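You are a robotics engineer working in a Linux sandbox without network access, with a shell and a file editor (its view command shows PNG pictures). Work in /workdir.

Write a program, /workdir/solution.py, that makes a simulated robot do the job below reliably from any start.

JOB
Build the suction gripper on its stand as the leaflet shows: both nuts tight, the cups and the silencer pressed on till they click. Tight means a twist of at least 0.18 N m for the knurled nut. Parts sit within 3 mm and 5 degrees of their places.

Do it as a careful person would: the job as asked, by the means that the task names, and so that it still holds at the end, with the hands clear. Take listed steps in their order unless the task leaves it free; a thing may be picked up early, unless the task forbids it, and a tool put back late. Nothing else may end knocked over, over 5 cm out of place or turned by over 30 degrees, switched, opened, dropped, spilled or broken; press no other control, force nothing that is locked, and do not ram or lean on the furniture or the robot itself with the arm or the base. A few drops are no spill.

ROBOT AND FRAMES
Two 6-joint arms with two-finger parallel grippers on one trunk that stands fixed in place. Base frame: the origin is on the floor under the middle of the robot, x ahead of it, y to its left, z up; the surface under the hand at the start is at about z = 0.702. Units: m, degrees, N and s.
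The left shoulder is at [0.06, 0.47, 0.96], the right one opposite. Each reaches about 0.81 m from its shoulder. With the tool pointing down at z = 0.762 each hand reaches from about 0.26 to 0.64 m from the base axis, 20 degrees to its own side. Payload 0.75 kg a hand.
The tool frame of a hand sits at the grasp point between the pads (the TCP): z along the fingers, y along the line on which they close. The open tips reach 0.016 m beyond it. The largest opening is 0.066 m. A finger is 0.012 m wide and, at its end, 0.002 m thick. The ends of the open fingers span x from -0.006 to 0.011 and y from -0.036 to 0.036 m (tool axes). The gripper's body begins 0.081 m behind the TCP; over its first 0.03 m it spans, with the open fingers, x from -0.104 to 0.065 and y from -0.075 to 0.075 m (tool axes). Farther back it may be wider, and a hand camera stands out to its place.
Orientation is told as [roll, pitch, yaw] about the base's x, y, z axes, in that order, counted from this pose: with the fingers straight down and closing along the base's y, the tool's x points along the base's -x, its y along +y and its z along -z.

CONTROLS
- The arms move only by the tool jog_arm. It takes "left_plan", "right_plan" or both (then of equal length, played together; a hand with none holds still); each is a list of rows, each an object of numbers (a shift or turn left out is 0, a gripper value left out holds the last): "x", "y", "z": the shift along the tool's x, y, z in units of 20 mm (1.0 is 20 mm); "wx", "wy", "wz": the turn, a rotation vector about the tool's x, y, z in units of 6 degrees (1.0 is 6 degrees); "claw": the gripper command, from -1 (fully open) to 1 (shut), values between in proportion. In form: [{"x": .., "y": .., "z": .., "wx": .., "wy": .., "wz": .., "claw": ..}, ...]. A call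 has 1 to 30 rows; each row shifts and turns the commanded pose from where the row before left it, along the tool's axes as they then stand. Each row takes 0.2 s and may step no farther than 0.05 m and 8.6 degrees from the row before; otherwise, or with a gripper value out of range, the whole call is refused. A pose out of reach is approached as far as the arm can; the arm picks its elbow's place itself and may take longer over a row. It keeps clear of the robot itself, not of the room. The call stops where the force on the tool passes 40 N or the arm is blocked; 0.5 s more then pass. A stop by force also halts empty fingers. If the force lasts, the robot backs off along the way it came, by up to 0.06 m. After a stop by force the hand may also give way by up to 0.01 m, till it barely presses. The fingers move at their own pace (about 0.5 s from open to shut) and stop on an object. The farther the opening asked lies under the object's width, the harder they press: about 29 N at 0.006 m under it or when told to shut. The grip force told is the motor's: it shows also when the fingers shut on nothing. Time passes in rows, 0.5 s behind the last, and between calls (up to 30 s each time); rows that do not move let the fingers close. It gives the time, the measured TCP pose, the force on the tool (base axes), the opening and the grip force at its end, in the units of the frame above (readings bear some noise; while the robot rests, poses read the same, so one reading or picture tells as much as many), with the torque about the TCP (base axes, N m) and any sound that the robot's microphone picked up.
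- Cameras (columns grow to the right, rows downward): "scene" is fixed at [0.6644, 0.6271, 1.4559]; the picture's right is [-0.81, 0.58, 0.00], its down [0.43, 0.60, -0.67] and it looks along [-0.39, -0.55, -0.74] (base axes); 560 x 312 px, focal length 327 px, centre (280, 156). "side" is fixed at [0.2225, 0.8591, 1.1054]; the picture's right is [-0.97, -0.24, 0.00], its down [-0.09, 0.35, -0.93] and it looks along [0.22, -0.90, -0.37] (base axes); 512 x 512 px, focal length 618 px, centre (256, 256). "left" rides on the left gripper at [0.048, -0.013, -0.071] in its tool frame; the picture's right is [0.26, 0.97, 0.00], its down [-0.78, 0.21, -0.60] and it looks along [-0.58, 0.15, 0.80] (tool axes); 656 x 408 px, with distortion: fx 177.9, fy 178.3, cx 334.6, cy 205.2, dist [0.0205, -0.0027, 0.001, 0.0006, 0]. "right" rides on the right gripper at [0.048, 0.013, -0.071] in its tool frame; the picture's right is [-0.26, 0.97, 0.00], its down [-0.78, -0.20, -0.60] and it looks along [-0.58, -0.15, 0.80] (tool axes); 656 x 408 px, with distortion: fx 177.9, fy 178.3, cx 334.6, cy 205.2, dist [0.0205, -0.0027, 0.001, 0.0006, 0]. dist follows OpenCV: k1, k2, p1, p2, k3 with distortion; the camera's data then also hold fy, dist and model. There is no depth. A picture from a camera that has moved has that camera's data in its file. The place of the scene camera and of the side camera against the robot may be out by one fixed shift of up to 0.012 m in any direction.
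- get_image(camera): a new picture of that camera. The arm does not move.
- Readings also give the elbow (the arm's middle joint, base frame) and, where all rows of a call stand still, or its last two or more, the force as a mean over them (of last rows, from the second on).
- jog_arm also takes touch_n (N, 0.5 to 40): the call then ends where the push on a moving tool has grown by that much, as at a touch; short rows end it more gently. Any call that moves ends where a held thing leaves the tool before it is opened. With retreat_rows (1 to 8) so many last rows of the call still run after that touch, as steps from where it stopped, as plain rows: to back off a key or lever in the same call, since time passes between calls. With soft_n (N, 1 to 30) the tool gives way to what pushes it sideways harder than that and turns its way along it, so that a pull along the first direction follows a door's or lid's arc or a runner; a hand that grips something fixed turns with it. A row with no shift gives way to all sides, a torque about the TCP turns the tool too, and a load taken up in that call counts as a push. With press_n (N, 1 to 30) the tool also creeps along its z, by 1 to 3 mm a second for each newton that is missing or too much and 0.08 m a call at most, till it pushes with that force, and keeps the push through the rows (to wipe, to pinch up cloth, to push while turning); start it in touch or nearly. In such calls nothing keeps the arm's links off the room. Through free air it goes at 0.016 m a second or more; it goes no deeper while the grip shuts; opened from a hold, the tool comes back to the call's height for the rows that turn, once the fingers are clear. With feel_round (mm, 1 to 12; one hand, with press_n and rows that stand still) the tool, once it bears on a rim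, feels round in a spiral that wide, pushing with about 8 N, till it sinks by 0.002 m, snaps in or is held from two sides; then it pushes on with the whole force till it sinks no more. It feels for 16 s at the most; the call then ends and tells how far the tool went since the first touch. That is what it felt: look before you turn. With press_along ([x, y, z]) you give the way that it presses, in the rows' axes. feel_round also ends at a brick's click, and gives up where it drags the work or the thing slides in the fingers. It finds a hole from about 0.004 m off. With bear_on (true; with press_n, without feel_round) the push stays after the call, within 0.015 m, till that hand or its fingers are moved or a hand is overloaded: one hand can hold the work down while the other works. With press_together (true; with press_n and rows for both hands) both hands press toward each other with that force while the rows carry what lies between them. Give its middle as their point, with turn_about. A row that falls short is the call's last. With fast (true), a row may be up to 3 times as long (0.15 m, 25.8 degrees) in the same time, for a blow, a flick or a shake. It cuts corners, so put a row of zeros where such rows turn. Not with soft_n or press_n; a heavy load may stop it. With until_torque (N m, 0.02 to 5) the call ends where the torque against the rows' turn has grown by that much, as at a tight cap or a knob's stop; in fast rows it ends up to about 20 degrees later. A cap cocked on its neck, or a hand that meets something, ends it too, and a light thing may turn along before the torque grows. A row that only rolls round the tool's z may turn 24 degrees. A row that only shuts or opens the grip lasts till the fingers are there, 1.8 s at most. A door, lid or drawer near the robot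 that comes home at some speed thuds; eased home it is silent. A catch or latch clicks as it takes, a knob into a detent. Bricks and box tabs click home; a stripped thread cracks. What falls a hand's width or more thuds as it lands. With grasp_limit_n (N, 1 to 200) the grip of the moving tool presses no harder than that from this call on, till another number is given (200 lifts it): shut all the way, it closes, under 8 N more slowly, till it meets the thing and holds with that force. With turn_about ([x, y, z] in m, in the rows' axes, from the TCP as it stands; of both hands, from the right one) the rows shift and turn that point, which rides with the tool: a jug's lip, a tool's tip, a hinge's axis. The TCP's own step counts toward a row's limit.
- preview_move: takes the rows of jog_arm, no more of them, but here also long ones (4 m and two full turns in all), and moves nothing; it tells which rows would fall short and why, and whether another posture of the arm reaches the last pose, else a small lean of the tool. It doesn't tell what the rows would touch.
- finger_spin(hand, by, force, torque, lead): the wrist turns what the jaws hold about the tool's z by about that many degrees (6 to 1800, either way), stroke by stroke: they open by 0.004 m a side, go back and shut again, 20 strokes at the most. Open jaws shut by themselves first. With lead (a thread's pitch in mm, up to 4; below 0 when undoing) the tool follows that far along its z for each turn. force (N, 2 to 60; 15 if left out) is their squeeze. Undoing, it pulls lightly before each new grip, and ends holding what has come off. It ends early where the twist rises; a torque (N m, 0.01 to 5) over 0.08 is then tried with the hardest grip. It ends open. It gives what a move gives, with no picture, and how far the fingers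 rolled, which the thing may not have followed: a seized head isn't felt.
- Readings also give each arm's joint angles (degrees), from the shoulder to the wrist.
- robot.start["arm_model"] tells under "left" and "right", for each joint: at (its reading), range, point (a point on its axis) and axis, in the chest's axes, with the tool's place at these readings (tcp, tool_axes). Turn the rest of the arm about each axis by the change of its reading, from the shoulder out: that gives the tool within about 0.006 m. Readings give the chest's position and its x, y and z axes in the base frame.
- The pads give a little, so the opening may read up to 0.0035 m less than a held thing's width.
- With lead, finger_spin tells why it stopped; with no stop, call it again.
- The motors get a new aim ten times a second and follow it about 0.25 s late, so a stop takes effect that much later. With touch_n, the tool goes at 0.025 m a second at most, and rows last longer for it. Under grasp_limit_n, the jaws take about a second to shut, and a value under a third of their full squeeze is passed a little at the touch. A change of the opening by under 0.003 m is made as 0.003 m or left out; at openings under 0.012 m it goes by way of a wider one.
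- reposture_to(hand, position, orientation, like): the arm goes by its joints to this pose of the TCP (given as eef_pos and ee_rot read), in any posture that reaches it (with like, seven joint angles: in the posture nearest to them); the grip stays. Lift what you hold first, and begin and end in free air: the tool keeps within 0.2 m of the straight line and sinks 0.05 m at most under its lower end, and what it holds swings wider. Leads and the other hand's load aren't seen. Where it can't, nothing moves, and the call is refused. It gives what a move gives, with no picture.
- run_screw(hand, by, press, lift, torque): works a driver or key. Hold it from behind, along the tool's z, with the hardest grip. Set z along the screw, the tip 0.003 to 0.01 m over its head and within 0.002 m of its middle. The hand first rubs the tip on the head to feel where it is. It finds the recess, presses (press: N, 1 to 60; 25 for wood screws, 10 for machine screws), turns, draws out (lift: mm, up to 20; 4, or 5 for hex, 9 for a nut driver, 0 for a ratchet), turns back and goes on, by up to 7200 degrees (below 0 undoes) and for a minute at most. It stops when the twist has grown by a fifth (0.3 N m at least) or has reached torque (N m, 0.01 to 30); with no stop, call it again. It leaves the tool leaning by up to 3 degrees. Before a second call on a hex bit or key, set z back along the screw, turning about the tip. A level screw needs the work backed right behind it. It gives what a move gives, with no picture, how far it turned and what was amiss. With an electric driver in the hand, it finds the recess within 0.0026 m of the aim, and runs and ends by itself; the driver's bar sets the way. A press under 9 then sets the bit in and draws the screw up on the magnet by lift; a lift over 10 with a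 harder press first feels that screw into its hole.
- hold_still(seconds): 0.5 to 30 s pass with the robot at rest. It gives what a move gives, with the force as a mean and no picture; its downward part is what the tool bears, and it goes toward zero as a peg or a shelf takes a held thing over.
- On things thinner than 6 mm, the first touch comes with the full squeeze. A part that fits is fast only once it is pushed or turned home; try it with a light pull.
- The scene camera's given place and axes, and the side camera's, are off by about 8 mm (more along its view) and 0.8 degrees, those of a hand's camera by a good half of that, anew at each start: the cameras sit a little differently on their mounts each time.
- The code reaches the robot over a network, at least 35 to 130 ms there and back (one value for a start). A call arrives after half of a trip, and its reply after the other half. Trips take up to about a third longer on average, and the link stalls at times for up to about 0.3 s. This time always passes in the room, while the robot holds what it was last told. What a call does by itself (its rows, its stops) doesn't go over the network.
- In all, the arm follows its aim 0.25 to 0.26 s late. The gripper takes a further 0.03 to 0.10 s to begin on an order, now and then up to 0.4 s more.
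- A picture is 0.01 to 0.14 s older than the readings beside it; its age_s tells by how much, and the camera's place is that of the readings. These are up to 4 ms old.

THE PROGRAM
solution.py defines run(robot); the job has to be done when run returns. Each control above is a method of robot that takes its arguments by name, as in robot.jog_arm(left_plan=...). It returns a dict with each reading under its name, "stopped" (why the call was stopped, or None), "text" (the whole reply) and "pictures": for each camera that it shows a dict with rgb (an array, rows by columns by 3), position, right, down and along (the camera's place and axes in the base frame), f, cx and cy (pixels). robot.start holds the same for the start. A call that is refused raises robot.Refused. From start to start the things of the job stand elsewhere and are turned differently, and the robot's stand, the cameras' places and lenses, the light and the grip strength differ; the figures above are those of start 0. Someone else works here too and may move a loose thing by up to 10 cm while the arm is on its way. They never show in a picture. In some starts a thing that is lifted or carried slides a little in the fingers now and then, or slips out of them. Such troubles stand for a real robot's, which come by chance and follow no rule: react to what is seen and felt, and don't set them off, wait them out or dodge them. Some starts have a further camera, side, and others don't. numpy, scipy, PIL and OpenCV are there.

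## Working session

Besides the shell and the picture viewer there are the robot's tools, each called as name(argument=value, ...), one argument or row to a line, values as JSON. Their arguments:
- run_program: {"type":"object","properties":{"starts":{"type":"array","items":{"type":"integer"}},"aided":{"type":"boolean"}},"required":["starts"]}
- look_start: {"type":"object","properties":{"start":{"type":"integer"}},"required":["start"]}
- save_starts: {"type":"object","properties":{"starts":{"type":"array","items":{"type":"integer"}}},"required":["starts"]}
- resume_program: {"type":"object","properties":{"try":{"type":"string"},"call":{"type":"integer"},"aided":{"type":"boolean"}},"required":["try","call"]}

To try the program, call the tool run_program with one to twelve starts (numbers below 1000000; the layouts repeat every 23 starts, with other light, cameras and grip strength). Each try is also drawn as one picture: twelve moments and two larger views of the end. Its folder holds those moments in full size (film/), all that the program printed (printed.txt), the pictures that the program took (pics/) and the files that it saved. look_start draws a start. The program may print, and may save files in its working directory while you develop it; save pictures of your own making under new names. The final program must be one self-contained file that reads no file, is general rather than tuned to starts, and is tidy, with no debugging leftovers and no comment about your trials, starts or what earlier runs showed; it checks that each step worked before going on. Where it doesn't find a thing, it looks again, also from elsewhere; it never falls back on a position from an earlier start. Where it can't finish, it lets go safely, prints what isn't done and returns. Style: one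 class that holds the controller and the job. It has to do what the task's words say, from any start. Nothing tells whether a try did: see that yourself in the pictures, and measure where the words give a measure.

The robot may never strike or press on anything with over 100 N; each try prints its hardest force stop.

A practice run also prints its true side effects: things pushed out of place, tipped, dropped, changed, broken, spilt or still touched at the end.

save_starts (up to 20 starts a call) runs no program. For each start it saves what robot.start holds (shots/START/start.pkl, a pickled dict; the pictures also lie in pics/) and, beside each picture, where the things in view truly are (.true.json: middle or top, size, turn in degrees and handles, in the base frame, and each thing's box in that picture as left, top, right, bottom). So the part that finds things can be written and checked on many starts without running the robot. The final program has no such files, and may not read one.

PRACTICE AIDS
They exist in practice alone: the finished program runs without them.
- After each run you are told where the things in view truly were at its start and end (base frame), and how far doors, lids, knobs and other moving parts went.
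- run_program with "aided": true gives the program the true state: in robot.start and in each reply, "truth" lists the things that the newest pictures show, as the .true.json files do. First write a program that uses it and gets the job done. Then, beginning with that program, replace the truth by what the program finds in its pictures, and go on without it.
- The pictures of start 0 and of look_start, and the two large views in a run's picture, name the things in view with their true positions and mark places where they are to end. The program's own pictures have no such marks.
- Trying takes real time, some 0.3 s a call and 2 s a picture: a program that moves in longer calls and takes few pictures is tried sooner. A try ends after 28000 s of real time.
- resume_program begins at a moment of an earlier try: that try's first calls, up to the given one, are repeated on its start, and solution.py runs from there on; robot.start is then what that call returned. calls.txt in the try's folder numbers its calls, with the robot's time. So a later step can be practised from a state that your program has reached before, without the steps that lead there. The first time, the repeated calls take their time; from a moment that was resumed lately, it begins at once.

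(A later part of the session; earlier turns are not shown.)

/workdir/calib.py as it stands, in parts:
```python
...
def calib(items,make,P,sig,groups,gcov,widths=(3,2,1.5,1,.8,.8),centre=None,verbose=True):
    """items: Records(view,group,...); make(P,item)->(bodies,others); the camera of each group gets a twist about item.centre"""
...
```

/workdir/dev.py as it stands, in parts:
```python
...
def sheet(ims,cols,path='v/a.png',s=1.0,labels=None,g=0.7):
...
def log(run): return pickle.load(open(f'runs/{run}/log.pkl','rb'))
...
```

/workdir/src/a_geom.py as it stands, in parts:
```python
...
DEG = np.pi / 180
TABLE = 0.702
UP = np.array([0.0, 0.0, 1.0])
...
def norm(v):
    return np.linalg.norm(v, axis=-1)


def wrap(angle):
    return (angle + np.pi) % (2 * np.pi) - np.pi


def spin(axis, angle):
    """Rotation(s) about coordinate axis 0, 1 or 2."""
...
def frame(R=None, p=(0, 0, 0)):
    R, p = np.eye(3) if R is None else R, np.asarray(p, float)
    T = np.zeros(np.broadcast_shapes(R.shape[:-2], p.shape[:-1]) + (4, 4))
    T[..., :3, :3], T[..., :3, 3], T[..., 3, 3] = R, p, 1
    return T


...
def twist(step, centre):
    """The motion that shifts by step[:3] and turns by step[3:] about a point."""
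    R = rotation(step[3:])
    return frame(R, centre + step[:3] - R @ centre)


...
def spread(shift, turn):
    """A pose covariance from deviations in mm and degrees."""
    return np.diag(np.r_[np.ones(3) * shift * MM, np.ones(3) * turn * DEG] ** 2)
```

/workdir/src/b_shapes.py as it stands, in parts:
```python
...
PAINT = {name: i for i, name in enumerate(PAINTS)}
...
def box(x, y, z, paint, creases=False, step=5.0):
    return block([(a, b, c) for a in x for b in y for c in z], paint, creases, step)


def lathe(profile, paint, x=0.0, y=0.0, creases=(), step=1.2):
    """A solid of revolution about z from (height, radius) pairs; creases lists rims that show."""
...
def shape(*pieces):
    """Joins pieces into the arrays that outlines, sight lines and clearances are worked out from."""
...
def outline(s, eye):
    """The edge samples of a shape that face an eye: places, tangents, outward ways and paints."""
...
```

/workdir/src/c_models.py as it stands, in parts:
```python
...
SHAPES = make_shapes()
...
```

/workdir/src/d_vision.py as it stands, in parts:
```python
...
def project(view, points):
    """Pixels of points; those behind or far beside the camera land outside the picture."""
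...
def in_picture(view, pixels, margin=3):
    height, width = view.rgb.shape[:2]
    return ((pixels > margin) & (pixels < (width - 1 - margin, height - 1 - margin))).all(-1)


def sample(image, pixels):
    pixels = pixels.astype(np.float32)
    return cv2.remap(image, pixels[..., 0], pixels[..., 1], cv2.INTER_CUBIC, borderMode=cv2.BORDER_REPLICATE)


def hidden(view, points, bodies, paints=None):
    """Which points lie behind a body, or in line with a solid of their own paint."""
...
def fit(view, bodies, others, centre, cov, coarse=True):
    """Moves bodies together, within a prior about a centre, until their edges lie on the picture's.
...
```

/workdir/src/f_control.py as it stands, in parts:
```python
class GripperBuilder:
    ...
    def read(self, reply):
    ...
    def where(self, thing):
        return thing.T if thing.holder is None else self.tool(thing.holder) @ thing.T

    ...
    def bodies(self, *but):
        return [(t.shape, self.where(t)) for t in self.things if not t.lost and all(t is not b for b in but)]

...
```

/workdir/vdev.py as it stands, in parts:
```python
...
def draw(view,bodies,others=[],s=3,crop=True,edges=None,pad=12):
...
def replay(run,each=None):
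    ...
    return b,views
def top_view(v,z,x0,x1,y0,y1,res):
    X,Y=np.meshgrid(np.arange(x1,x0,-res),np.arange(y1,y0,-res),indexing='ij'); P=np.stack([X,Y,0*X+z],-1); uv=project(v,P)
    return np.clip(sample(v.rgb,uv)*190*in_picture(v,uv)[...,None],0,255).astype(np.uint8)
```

View /workdir/v/a.png

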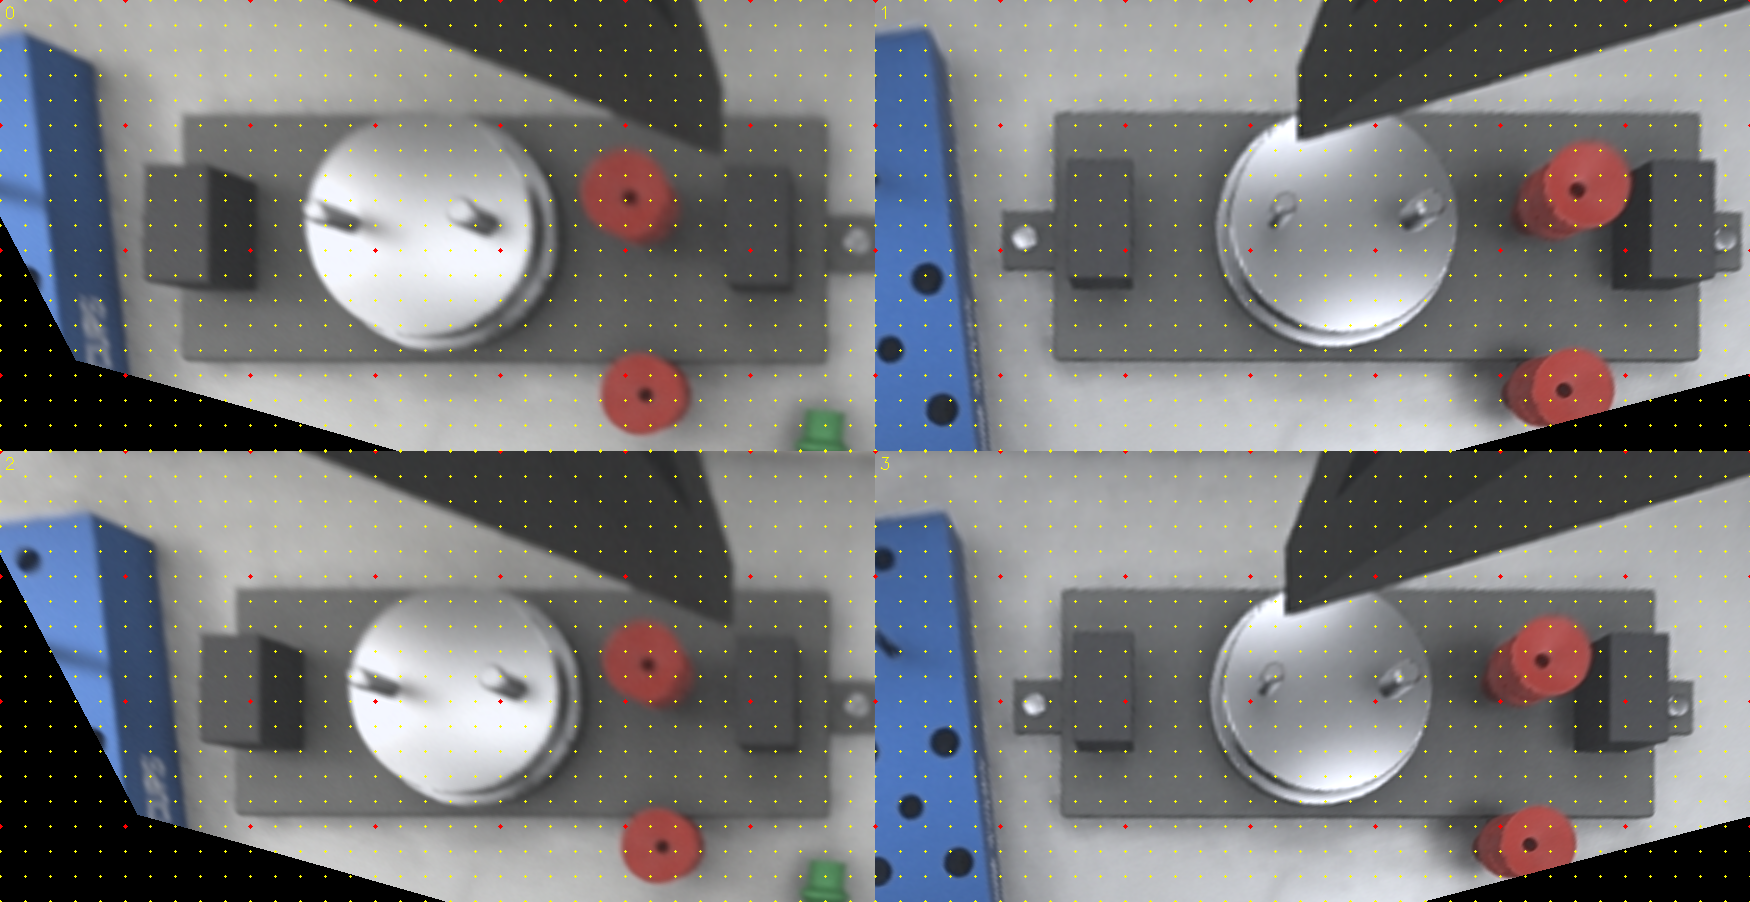

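```bash
cd /workdir && cat >> vdev.py <<'EOF'
def mosaic(V,z,x0,x1,y0,y1,res):
    X,Y=np.meshgrid(np.arange(x1,x0,-res),np.arange(y1,y0,-res),indexing='ij'); P=np.stack([X,Y,0*X+z],-1); best=np.full(X.shape,9.); out=np.zeros(X.shape+(3,),np.float32)
    for v in V:
        uv=project(v,P); S=P[::4,::4]; hid=hidden(v,S.reshape(-1,3),[(s,v.T@T) for s,T in v.blinds]).reshape(S.shape[:2])
        hid=cv2.resize(cv2.dilate(hid.astype(np.uint8),np.ones((3,3))),X.shape[::-1])>0
        d=norm(P-v.T[:3,3])**2/(v.T[2,3]-z)+9*(hid|~in_picture(v,uv)); m=d<best; out[m]=sample(v.rgb,uv)[m]; best[m]=d[m]
    return np.clip(out*200,0,255).astype(np.uint8)
EOF
python3 - <<'EOF'
from vdev import *
ims=[]
for s in (1,2,5,7,9,10,11,8):
    b,V=replay(f'006_start{s}'); x=b.things[1].T[0,3]
    ims.append(mosaic(V,.715,x-.24,x+.2,-.58,.56,.00115))
sheet(ims,2,g=1,labels=(1,2,5,7,9,10,11,8))
EOF
```

```text
(no output)
```

View /workdir/v/a.png

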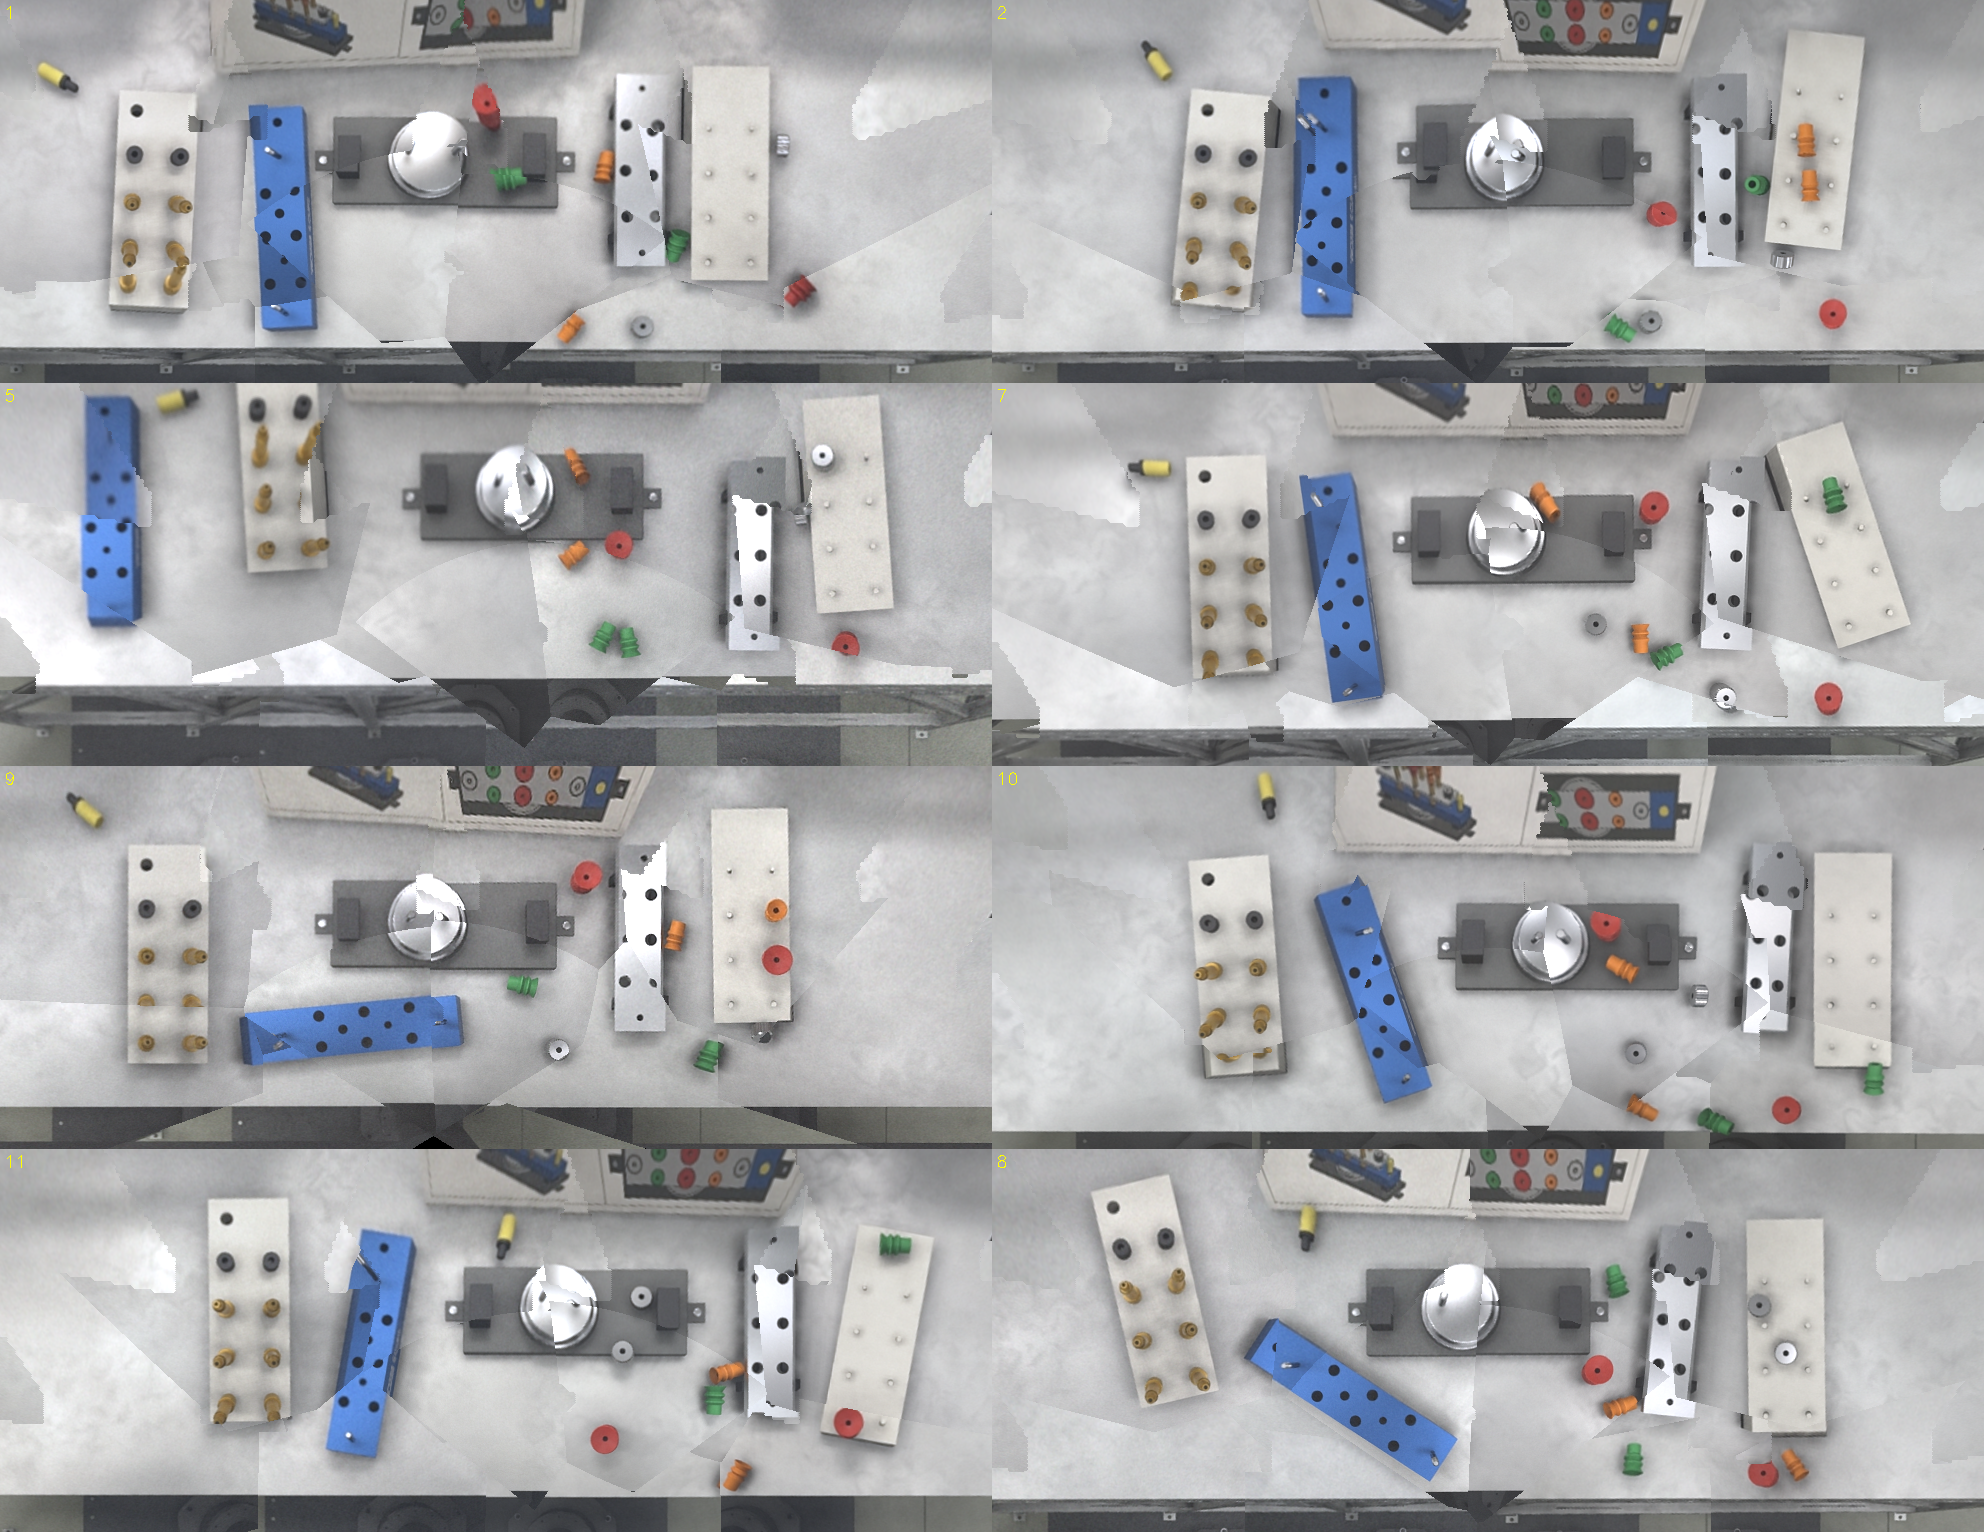

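```bash
cd /workdir && cat > src/d_zfind.py <<'EOF'


def top_view(view, height, cell):
    """A picture laid out on a level plane around its camera: colours, places, and where it shows that plane."""
    steps = np.arange(-0.33, 0.33, cell)
    places = np.stack(np.broadcast_arrays(view.T[0, 3] + 0.08 + steps[:, None], view.T[1, 3] + steps, height), -1)
    pixels, few = project(view, places), places[::3, ::3]
    blind = hidden(view, few.reshape(-1, 3), [(s, view.T @ T) for s, T in view.blinds]).reshape(few.shape[:2])
    blind = cv2.resize(cv2.dilate(blind.astype(np.uint8), np.ones((3, 3))), pixels.shape[:2]) > 0
    return Record(rgb=sample(cv2.GaussianBlur(view.rgb, (0, 0), 0.8), pixels), places=places,
                  shown=in_picture(view, pixels) & ~blind)


def plate_guesses(view, s, foot, count=6):
    """The level poses at which the rims of a plate's top face lie on most edges of a picture."""
    cell, level = 0.003, s.blocks[0].corners[:, 2].max()
    rims = outline(s, np.array([0, 0, 50.0]))
    rims = rims[(np.abs(rims[:, 2] - level) < 1e-4) & (rims[:, 9] != PAINT['none'])]
    rims = rims[::max(1, len(rims) // 70)]
    top = top_view(view, foot + level, cell)
    grey = np.log(np.maximum(top.rgb[..., 1], 0.05))
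    gx, gy = cv2.Sobel(grey, -1, 0, 1), cv2.Sobel(grey, -1, 1, 0)
    strength = np.minimum(np.hypot(gx, gy) / 0.3, 1) * top.shown
    pad = int(s.radius / cell) + 12
    maps = []
    for way in np.arange(12) * np.pi / 12:
        along = cv2.dilate((strength * np.cos(np.arctan2(gy, gx) - way) ** 8).astype(np.float32), np.ones((3, 3)))
        along = np.where(top.shown, along - 0.7 * cv2.blur(along, (11, 11)), 0.12)
        maps.append(np.pad(along.astype(np.float32), pad))
    guesses, size = [], len(grey)
    for yaw in np.arange(0, 2 * np.pi, 3 * DEG):
        cells = np.rint(rims[:, :3] @ spin(2, yaw).T / cell).astype(int) + pad
        ways = np.rint((np.arctan2(rims[:, 7], rims[:, 6]) + yaw) * 12 / np.pi).astype(int) % 12
        score = sum(maps[way][i:i + size, j:j + size] for (i, j, _), way in zip(cells, ways))
        for _ in range(2):
            i, j = np.unravel_index(score.argmax(), score.shape)
            guesses.append((score[i, j], yaw, top.places[i, j] - UP * level))
            score[max(i - 8, 0):i + 8, max(j - 8, 0):j + 8] = 0
    best = []
    for _, yaw, p in sorted(guesses, key=lambda guess: -guess[0]):
        if all(norm(p - other) > 0.02 or abs(wrap(yaw - turn)) > 10 * DEG for turn, other in best):
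            best.append((yaw, p))
    return [frame(spin(2, yaw), p) for yaw, p in best[:count]]
EOF
python3 - <<'EOF'
s=open('/workdir/src/c_models.py').read()
s=s.replace("""    }


SHAPES""","""        'rack': shape(box((-125, 125), (-45, 45), (0, 24), 'metal', True)),
        'board': shape(box((-125, 125), (-45, 45), (0, 16), 'metal', True)),
    }


SHAPES""")
open('/workdir/src/c_models.py','w').write(s)
EOF
cat > t8.py <<'EOF'
from vdev import *
D={}
for s in (1,2,4,5,6,7,8,9,10,11):
    b,V=replay(f'006_start{s}'); D[s]=Record(V=V,things=b.things,T={})
    for kind,ids in(('stand',(5,6,9,10)),('board',(5,7)),('rack',(9,11))):
        out=[]
        for i in ids:
            v=V[i]; t=time.time(); G=plate_guesses(v,SHAPES[kind],TABLE); t=time.time()-t
            R=[(fit(v,[(SHAPES[kind],T)],b.bodies(),T[:3,3],spread(np.array([4,4,1]),np.array([.3,.3,2]))),T) for T in G]
            k=int(np.argmax([r.share*min(r.count,150) for r,T in R])); r,T=R[k]; T=r.motion@T; out.append((r.share*r.count,T))
            print(s,kind,i,k,'%.2f %d'%(r.share,r.count),T[:3,3]*1000,'%.1f'%(np.arctan2(T[1,0],T[0,0])/DEG),end=' | ')
        print(); D[s].T[kind]=max(out,key=lambda o:o[0])[1]
print(t)
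pickle.dump(D,open('/tmp/D.pkl','wb'))
EOF
python3 t8.py
```

```text
Traceback (most recent call last):
  File "/workdir/t8.py", line 8, in <module>
    v=V[i]; t=time.time(); G=plate_guesses(v,SHAPES[kind],TABLE); t=time.time()-t
                             ~~~~~~~~~~~~~^^^^^^^^^^^^^^^^^^^^^^
  File "/workdir/src/d_zfind.py", line 20, in plate_guesses
    top = top_view(view, foot + level, cell)
TypeError: top_view() missing 4 required positional arguments: 'x1', 'y0', 'y1', and 'res'
```

```bash
cd /workdir && sed -i 's/^def top_view(v,z,x0/def ortho(v,z,x0/' vdev.py && python3 t8.py | cut -c1-260
```

```text
Traceback (most recent call last):
  File "/workdir/t8.py", line 8, in <module>
    v=V[i]; t=time.time(); G=plate_guesses(v,SHAPES[kind],TABLE); t=time.time()-t
                             ~~~~~~~~~~~~~^^^^^^^^^^^^^^^^^^^^^^
  File "/workdir/src/d_zfind.py", line 36, in plate_guesses
    i, j = np.unravel_index(score.argmax(), score.shape)
                            ^^^^^^^^^^^^
AttributeError: 'int' object has no attribute 'argmax'
```

```bash
cd /workdir && sed -i 's/outline(s, np.array(\[0, 0, 50.0\]))/outline(s, s.centre + 0.5 * UP)/' src/d_zfind.py && python3 t8.py | cut -c1-260
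```

```text
1 stand 5 0 0.63 184 [506.13  79.37 700.98] -90.5 | 1 stand 6 3 0.71 258 [501.13  68.43 703.35] -89.4 | 1 stand 9 0 0.68 210 [505.16  67.98 702.22] -90.2 | 1 stand 10 1 0.70 248 [503.25  71.35 702.46] -90.6 | 
1 board 5 2 0.76 117 [ 422.1  -276.87  698.12] 179.1 | 1 board 7 0 1.00 129 [ 489.71 -278.92  694.91] 179.6 | 
1 rack 9 2 0.88 149 [457.54 389.05 697.93] -2.9 | 1 rack 11 0 1.00 89 [455.54 384.11 696.9 ] -2.9 | 
2 stand 5 1 0.61 182 [506.73 -27.42 702.1 ] -90.1 | 2 stand 6 1 0.69 248 [503.32 -27.42 705.3 ] -89.5 | 2 stand 9 3 0.56 136 [516.59 -33.33 704.29] -89.5 | 2 stand 10 1 0.60 191 [504.87 -32.39 698.87] -90.0 | 
2 board 5 4 0.97 112 [ 534.56 -390.46  698.81] 173.7 | 2 board 7 0 1.00 136 [ 531.81 -385.71  695.29] 173.6 | 
2 rack 9 2 0.69 82 [469.23 187.6  702.77] -179.2 | 2 rack 11 4 0.75 145 [839.02 380.08 699.31] 89.8 | 
4 stand 5 3 0.50 157 [630.73 -11.73 697.51] -88.4 | 4 stand 6 1 0.65 220 [451.13  71.26 705.91] -90.2 | 4 stand 9 1 0.55 154 [455.    30.1  702.85] 90.1 | 4 stand 10 0 0.73 248 [453.71  69.61 701.64] -90.3 | 
4 board 5 5 0.92 119 [ 434.39 -293.47  698.11] -178.6 | 4 board 7 0 0.95 96 [ 432.16 -290.28  694.46] -178.6 | 
4 rack 9 2 0.76 83 [424.24 279.78 701.73] 173.4 | 4 rack 11 0 1.00 136 [460.84 394.05 696.04] 174.9 | 
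5 stand 5 3 0.77 181 [554.55 -29.51 701.44] -90.1 | 5 stand 6 0 0.66 234 [556.11 -28.59 702.7 ] -90.0 | 5 stand 9 1 0.60 163 [558.14 -72.01 700.76] 89.9 | 5 stand 10 0 0.64 199 [559.71 -31.64 700.7 ] -90.2 | 
5 board 5 4 0.94 101 [ 546.19 -419.57  698.98] 4.1 | 5 board 7 0 1.00 130 [ 546.47 -414.61  695.2 ] -176.0 | 
5 rack 9 4 0.90 114 [588.88 238.64 701.81] 2.9 | 5 rack 11 0 0.94 47 [589.06 239.26 701.71] -176.7 | 
6 stand 5 0 0.57 196 [554.5   21.82 702.38] -90.2 | 6 stand 6 1 0.61 177 [554.02  19.12 702.97] -90.0 | 6 stand 9 0 0.67 214 [555.39  19.2  701.39] -90.0 | 6 stand 10 0 0.62 241 [554.86  23.94 702.1 ] -90.9 | 
6 board 5 4 0.99 106 [ 582.74 -371.47  698.61] -5.1 | 6 board 7 0 0.99 134 [ 580.31 -369.15  695.03] 174.8 | 
6 rack 9 0 0.77 98 [548.96   0.84 709.41] 90.5 | 6 rack 11 3 0.75 146 [913.59 426.76 700.49] 89.3 | 
7 stand 5 1 0.70 213 [555.45 -26.61 705.46] -89.8 | 7 stand 6 1 0.74 283 [554.37 -27.88 705.07] -89.0 | 7 stand 9 0 0.71 215 [555.5  -30.23 700.4 ] -89.9 | 7 stand 10 0 0.68 247 [558.51 -30.99 700.8 ] -90.0 | 
7 board 5 5 0.80 97 [737.22 -94.27 704.76] 88.0 | 7 board 7 0 1.00 122 [ 559.76 -415.27  695.44] -161.4 | 
7 rack 9 0 0.78 91 [545.08 -40.92 711.71] 90.4 | 7 rack 11 0 0.99 116 [522.52 287.69 696.06] -178.2 | 
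8 stand 5 1 0.68 196 [505.73  22.97 705.18] -90.0 | 8 stand 6 0 0.72 253 [503.68  23.57 706.07] -90.2 | 8 stand 9 0 0.70 217 [505.31  20.81 701.2 ] -89.9 | 8 stand 10 0 0.70 236 [503.75  21.01 701.36] -90.0 | 
8 board 5 2 1.00 136 [ 490.98 -357.95  697.85] -179.1 | 8 board 7 0 1.00 115 [ 488.02 -352.72  694.49] 0.6 | 
8 rack 9 1 0.75 85 [502.56   4.42 704.01] 89.9 | 8 rack 11 0 1.00 136 [527.09 372.78 696.61] -166.9 | 
9 stand 5 1 0.74 233 [403.94  71.21 704.35] -90.0 | 9 stand 6 1 0.75 254 [401.73  70.57 704.73] -90.1 | 9 stand 9 0 0.72 224 [406.44  68.88 701.44] -90.1 | 9 stand 10 0 0.73 249 [405.9   72.43 699.58] -90.5 | 
9 board 5 0 0.69 83 [405.54  46.05 704.22] -90.1 | 9 board 7 0 0.99 135 [ 415.23 -303.26  694.67] -179.2 | 
9 rack 9 4 0.89 63 [300.68 158.14 700.76] 95.5 | 9 rack 11 0 0.99 95 [367.11 368.06 698.3 ] -0.2 | 
10 stand 5 1 0.63 187 [456.63 -79.11 704.4 ] -90.4 | 10 stand 6 1 0.66 220 [454.64 -79.38 703.98] -90.3 | 10 stand 9 0 0.72 232 [456.08 -82.47 701.74] -90.1 | 10 stand 10 0 0.65 229 [457.19 -81.75 701.47] -91.2 | 
10 board 5 4 0.99 124 [ 441.06 -433.98  697.76] -0.4 | 10 board 7 0 1.00 106 [ 438.49 -428.82  696.49] -0.3 | 
10 rack 9 0 0.85 112 [449.72 -99.09 710.65] 89.8 | 10 rack 11 4 0.72 140 [793.87 323.97 700.04] 89.4 | 
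11 stand 5 1 0.66 192 [452.86 -80.39 704.63] -89.7 | 11 stand 6 1 0.66 235 [451.91 -79.42 704.01] -90.2 | 11 stand 9 1 0.69 190 [455.37 -81.98 702.2 ] -90.2 | 11 stand 10 0 0.67 229 [458.68 -86.37 698.46] -90.2 | 
11 board 5 1 0.95 139 [ 428.04 -450.11  697.39] 169.9 | 11 board 7 0 1.00 112 [ 425.69 -448.59  694.26] -10.4 | 
11 rack 9 0 0.87 73 [448.89 -95.42 708.93] -90.2 | 11 rack 11 0 0.98 128 [454.77 273.4  697.24] -179.5 | 
0.20926117897033691
```

```bash
cd /workdir && cat > t9.py <<'EOF'
from calib import *
import functools
D=pickle.load(open('/tmp/D.pkl','rb'))
def level(T): return frame(spin(2,np.arctan2(T[1,0],T[0,0])),(T[0,3],T[1,3],TABLE))
def cached(f):
    g=functools.lru_cache(100)(lambda t:f(Record(**dict(t)))); return lambda P:g(tuple(P.items()))
def run(kind,ids,mk,P,sig,skip=(),fine=True):
    items=[];T={}
    for s,d in D.items():
        if s in skip: continue
        T[s]=level(d.T[kind])
        for i in ids: v=Record(**vars(d.V[i])); items.append(Record(view=v,T0=v.T.copy(),centre=T[s][:3,3],group=len(T)-1,s=s,O=[(t.shape,t.T) for t in d.things]))
    make=lambda P,it:([(mk(P),T[it.s])],it.O)
    g=np.zeros((len(T),6)); calib(items,make,P,sig,g,spread(np.array([9,9,.3]),np.array([.05,.05,2])),widths=(3,3,2,2,1.5,1.2),verbose=False)
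    print({k:round(float(v),1) for k,v in P.items()})
    for k,s in enumerate(T): T[s]=level(twist(g[k],T[s][:3,3])@T[s]); D[s].T[kind]=T[s]
    if fine:
        for k,it in enumerate(items): it.group=k; it.centre=T[it.s][:3,3]
        calib(items,make,P,sig,np.zeros((len(items),6)),spread(.7,.2),widths=(1.5,1,.8,.8),verbose=False); print({k:round(float(v),1) for k,v in P.items()})
    return items
stand=cached(lambda p:shape(box((p.x0,p.x1),(-p.w,p.w),(0,p.h),'dark',True),
   box((p.a0,p.a1),(-p.rw,p.rw),(p.h,p.rh),'metal',True,3),box((p.b0,p.b1),(-p.rw,p.rw),(p.h,p.rh),'metal',True,3),
   lathe([(p.h,p.r1),(p.h1,p.r1),(p.h1,p.r2),(p.h2,p.r2)],'metal',creases=(1,3),step=4)))
plate=cached(lambda p:shape(box((-p.l,p.l),(-p.w,p.w),(0,p.h),'metal',True)))
if __name__=='__main__':
    P=dict(x0=-110,x1=150,w=50,h=10,a0=-102,a1=-78,b0=112,b1=136,rw=24,rh=30,r1=47,h1=22,r2=42,h2=30)
    it=run('stand',(5,6,9,10),stand,P,{k:2 for k in P})
    out=[draw(i.view,None,s=480,edges=i.e) for i in it[16:24]]
    P=dict(l=122,w=43,h=16); it=run('board',(5,7),plate,P,{k:2 for k in P}); out+=[draw(i.view,None,s=480,edges=i.e) for i in it[:4:2]]
    P=dict(l=122,w=43,h=24); it=run('rack',(9,11),plate,P,{k:2 for k in P},skip=(2,6,10)); out+=[draw(i.view,None,s=480,edges=i.e) for i in it[1:5:2]]
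    sheet(out,4,g=1); pickle.dump(D,open('/tmp/D2.pkl','wb'))
    for s in D: print(s,[(D[s].T[k][:2,3]*1000,round(np.arctan2(D[s].T[k][1,0],D[s].T[k][0,0])/DEG,1)) for k in('stand',)])
EOF
time python3 t9.py
```

```text
sd {'x0': 0.04, 'x1': 0.04, 'w': 0.02, 'h': 0.08, 'a0': 0.04, 'a1': 0.03, 'b0': 0.04, 'b1': 0.04, 'rw': 0.02, 'rh': 0.08, 'r1': 0.02, 'h1': 0.11, 'r2': 0.02, 'h2': 0.09}
{'x0': -109.5, 'x1': 149.4, 'w': 50.3, 'h': 9.1, 'a0': -101.9, 'a1': -78.4, 'b0': 113.2, 'b1': 136.8, 'rw': 22.0, 'rh': 29.4, 'r1': 45.0, 'h1': 19.6, 'r2': 41.5, 'h2': 29.5}
sd {'x0': 0.08, 'x1': 0.1, 'w': 0.04, 'h': 0.13, 'a0': 0.07, 'a1': 0.06, 'b0': 0.08, 'b1': 0.09, 'rw': 0.02, 'rh': 0.12, 'r1': 0.03, 'h1': 0.14, 'r2': 0.03, 'h2': 0.13}
{'x0': -110.2, 'x1': 150.5, 'w': 50.7, 'h': 7.6, 'a0': -102.4, 'a1': -79.0, 'b0': 113.9, 'b1': 137.6, 'rw': 21.8, 'rh': 28.3, 'r1': 45.7, 'h1': 18.3, 'r2': 41.7, 'h2': 28.7}
sd {'l': 0.04, 'w': 0.02, 'h': 0.07}
{'l': 121.6, 'w': 43.8, 'h': 15.3}
sd {'l': 0.11, 'w': 0.04, 'h': 0.08}
{'l': 121.9, 'w': 43.8, 'h': 15.1}
sd {'l': 0.05, 'w': 0.02, 'h': 0.08}
{'l': 121.8, 'w': 43.8, 'h': 24.0}
sd {'l': 0.13, 'w': 0.05, 'h': 0.1}
{'l': 122.2, 'w': 44.0, 'h': 23.7}
1 [(array([504.46,  68.16]), np.float64(-90.3))]
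2 [(array([505.24, -28.64]), np.float64(-89.8))]
4 [(array([454.28,  68.99]), np.float64(-90.1))]
5 [(array([555.8 , -31.36]), np.float64(-89.7))]
6 [(array([555.43,  19.07]), np.float64(-90.1))]
7 [(array([555.65, -30.24]), np.float64(-89.6))]
8 [(array([505.27,  21.23]), np.float64(-90.1))]
9 [(array([405.25,  68.95]), np.float64(-90.0))]
10 [(array([456.02, -81.55]), np.float64(-90.3))]
11 [(array([454.62, -81.8 ]), np.float64(-89.9))]
real	0m6.547s
user	0m5.890s
sys	0m0.647s
```

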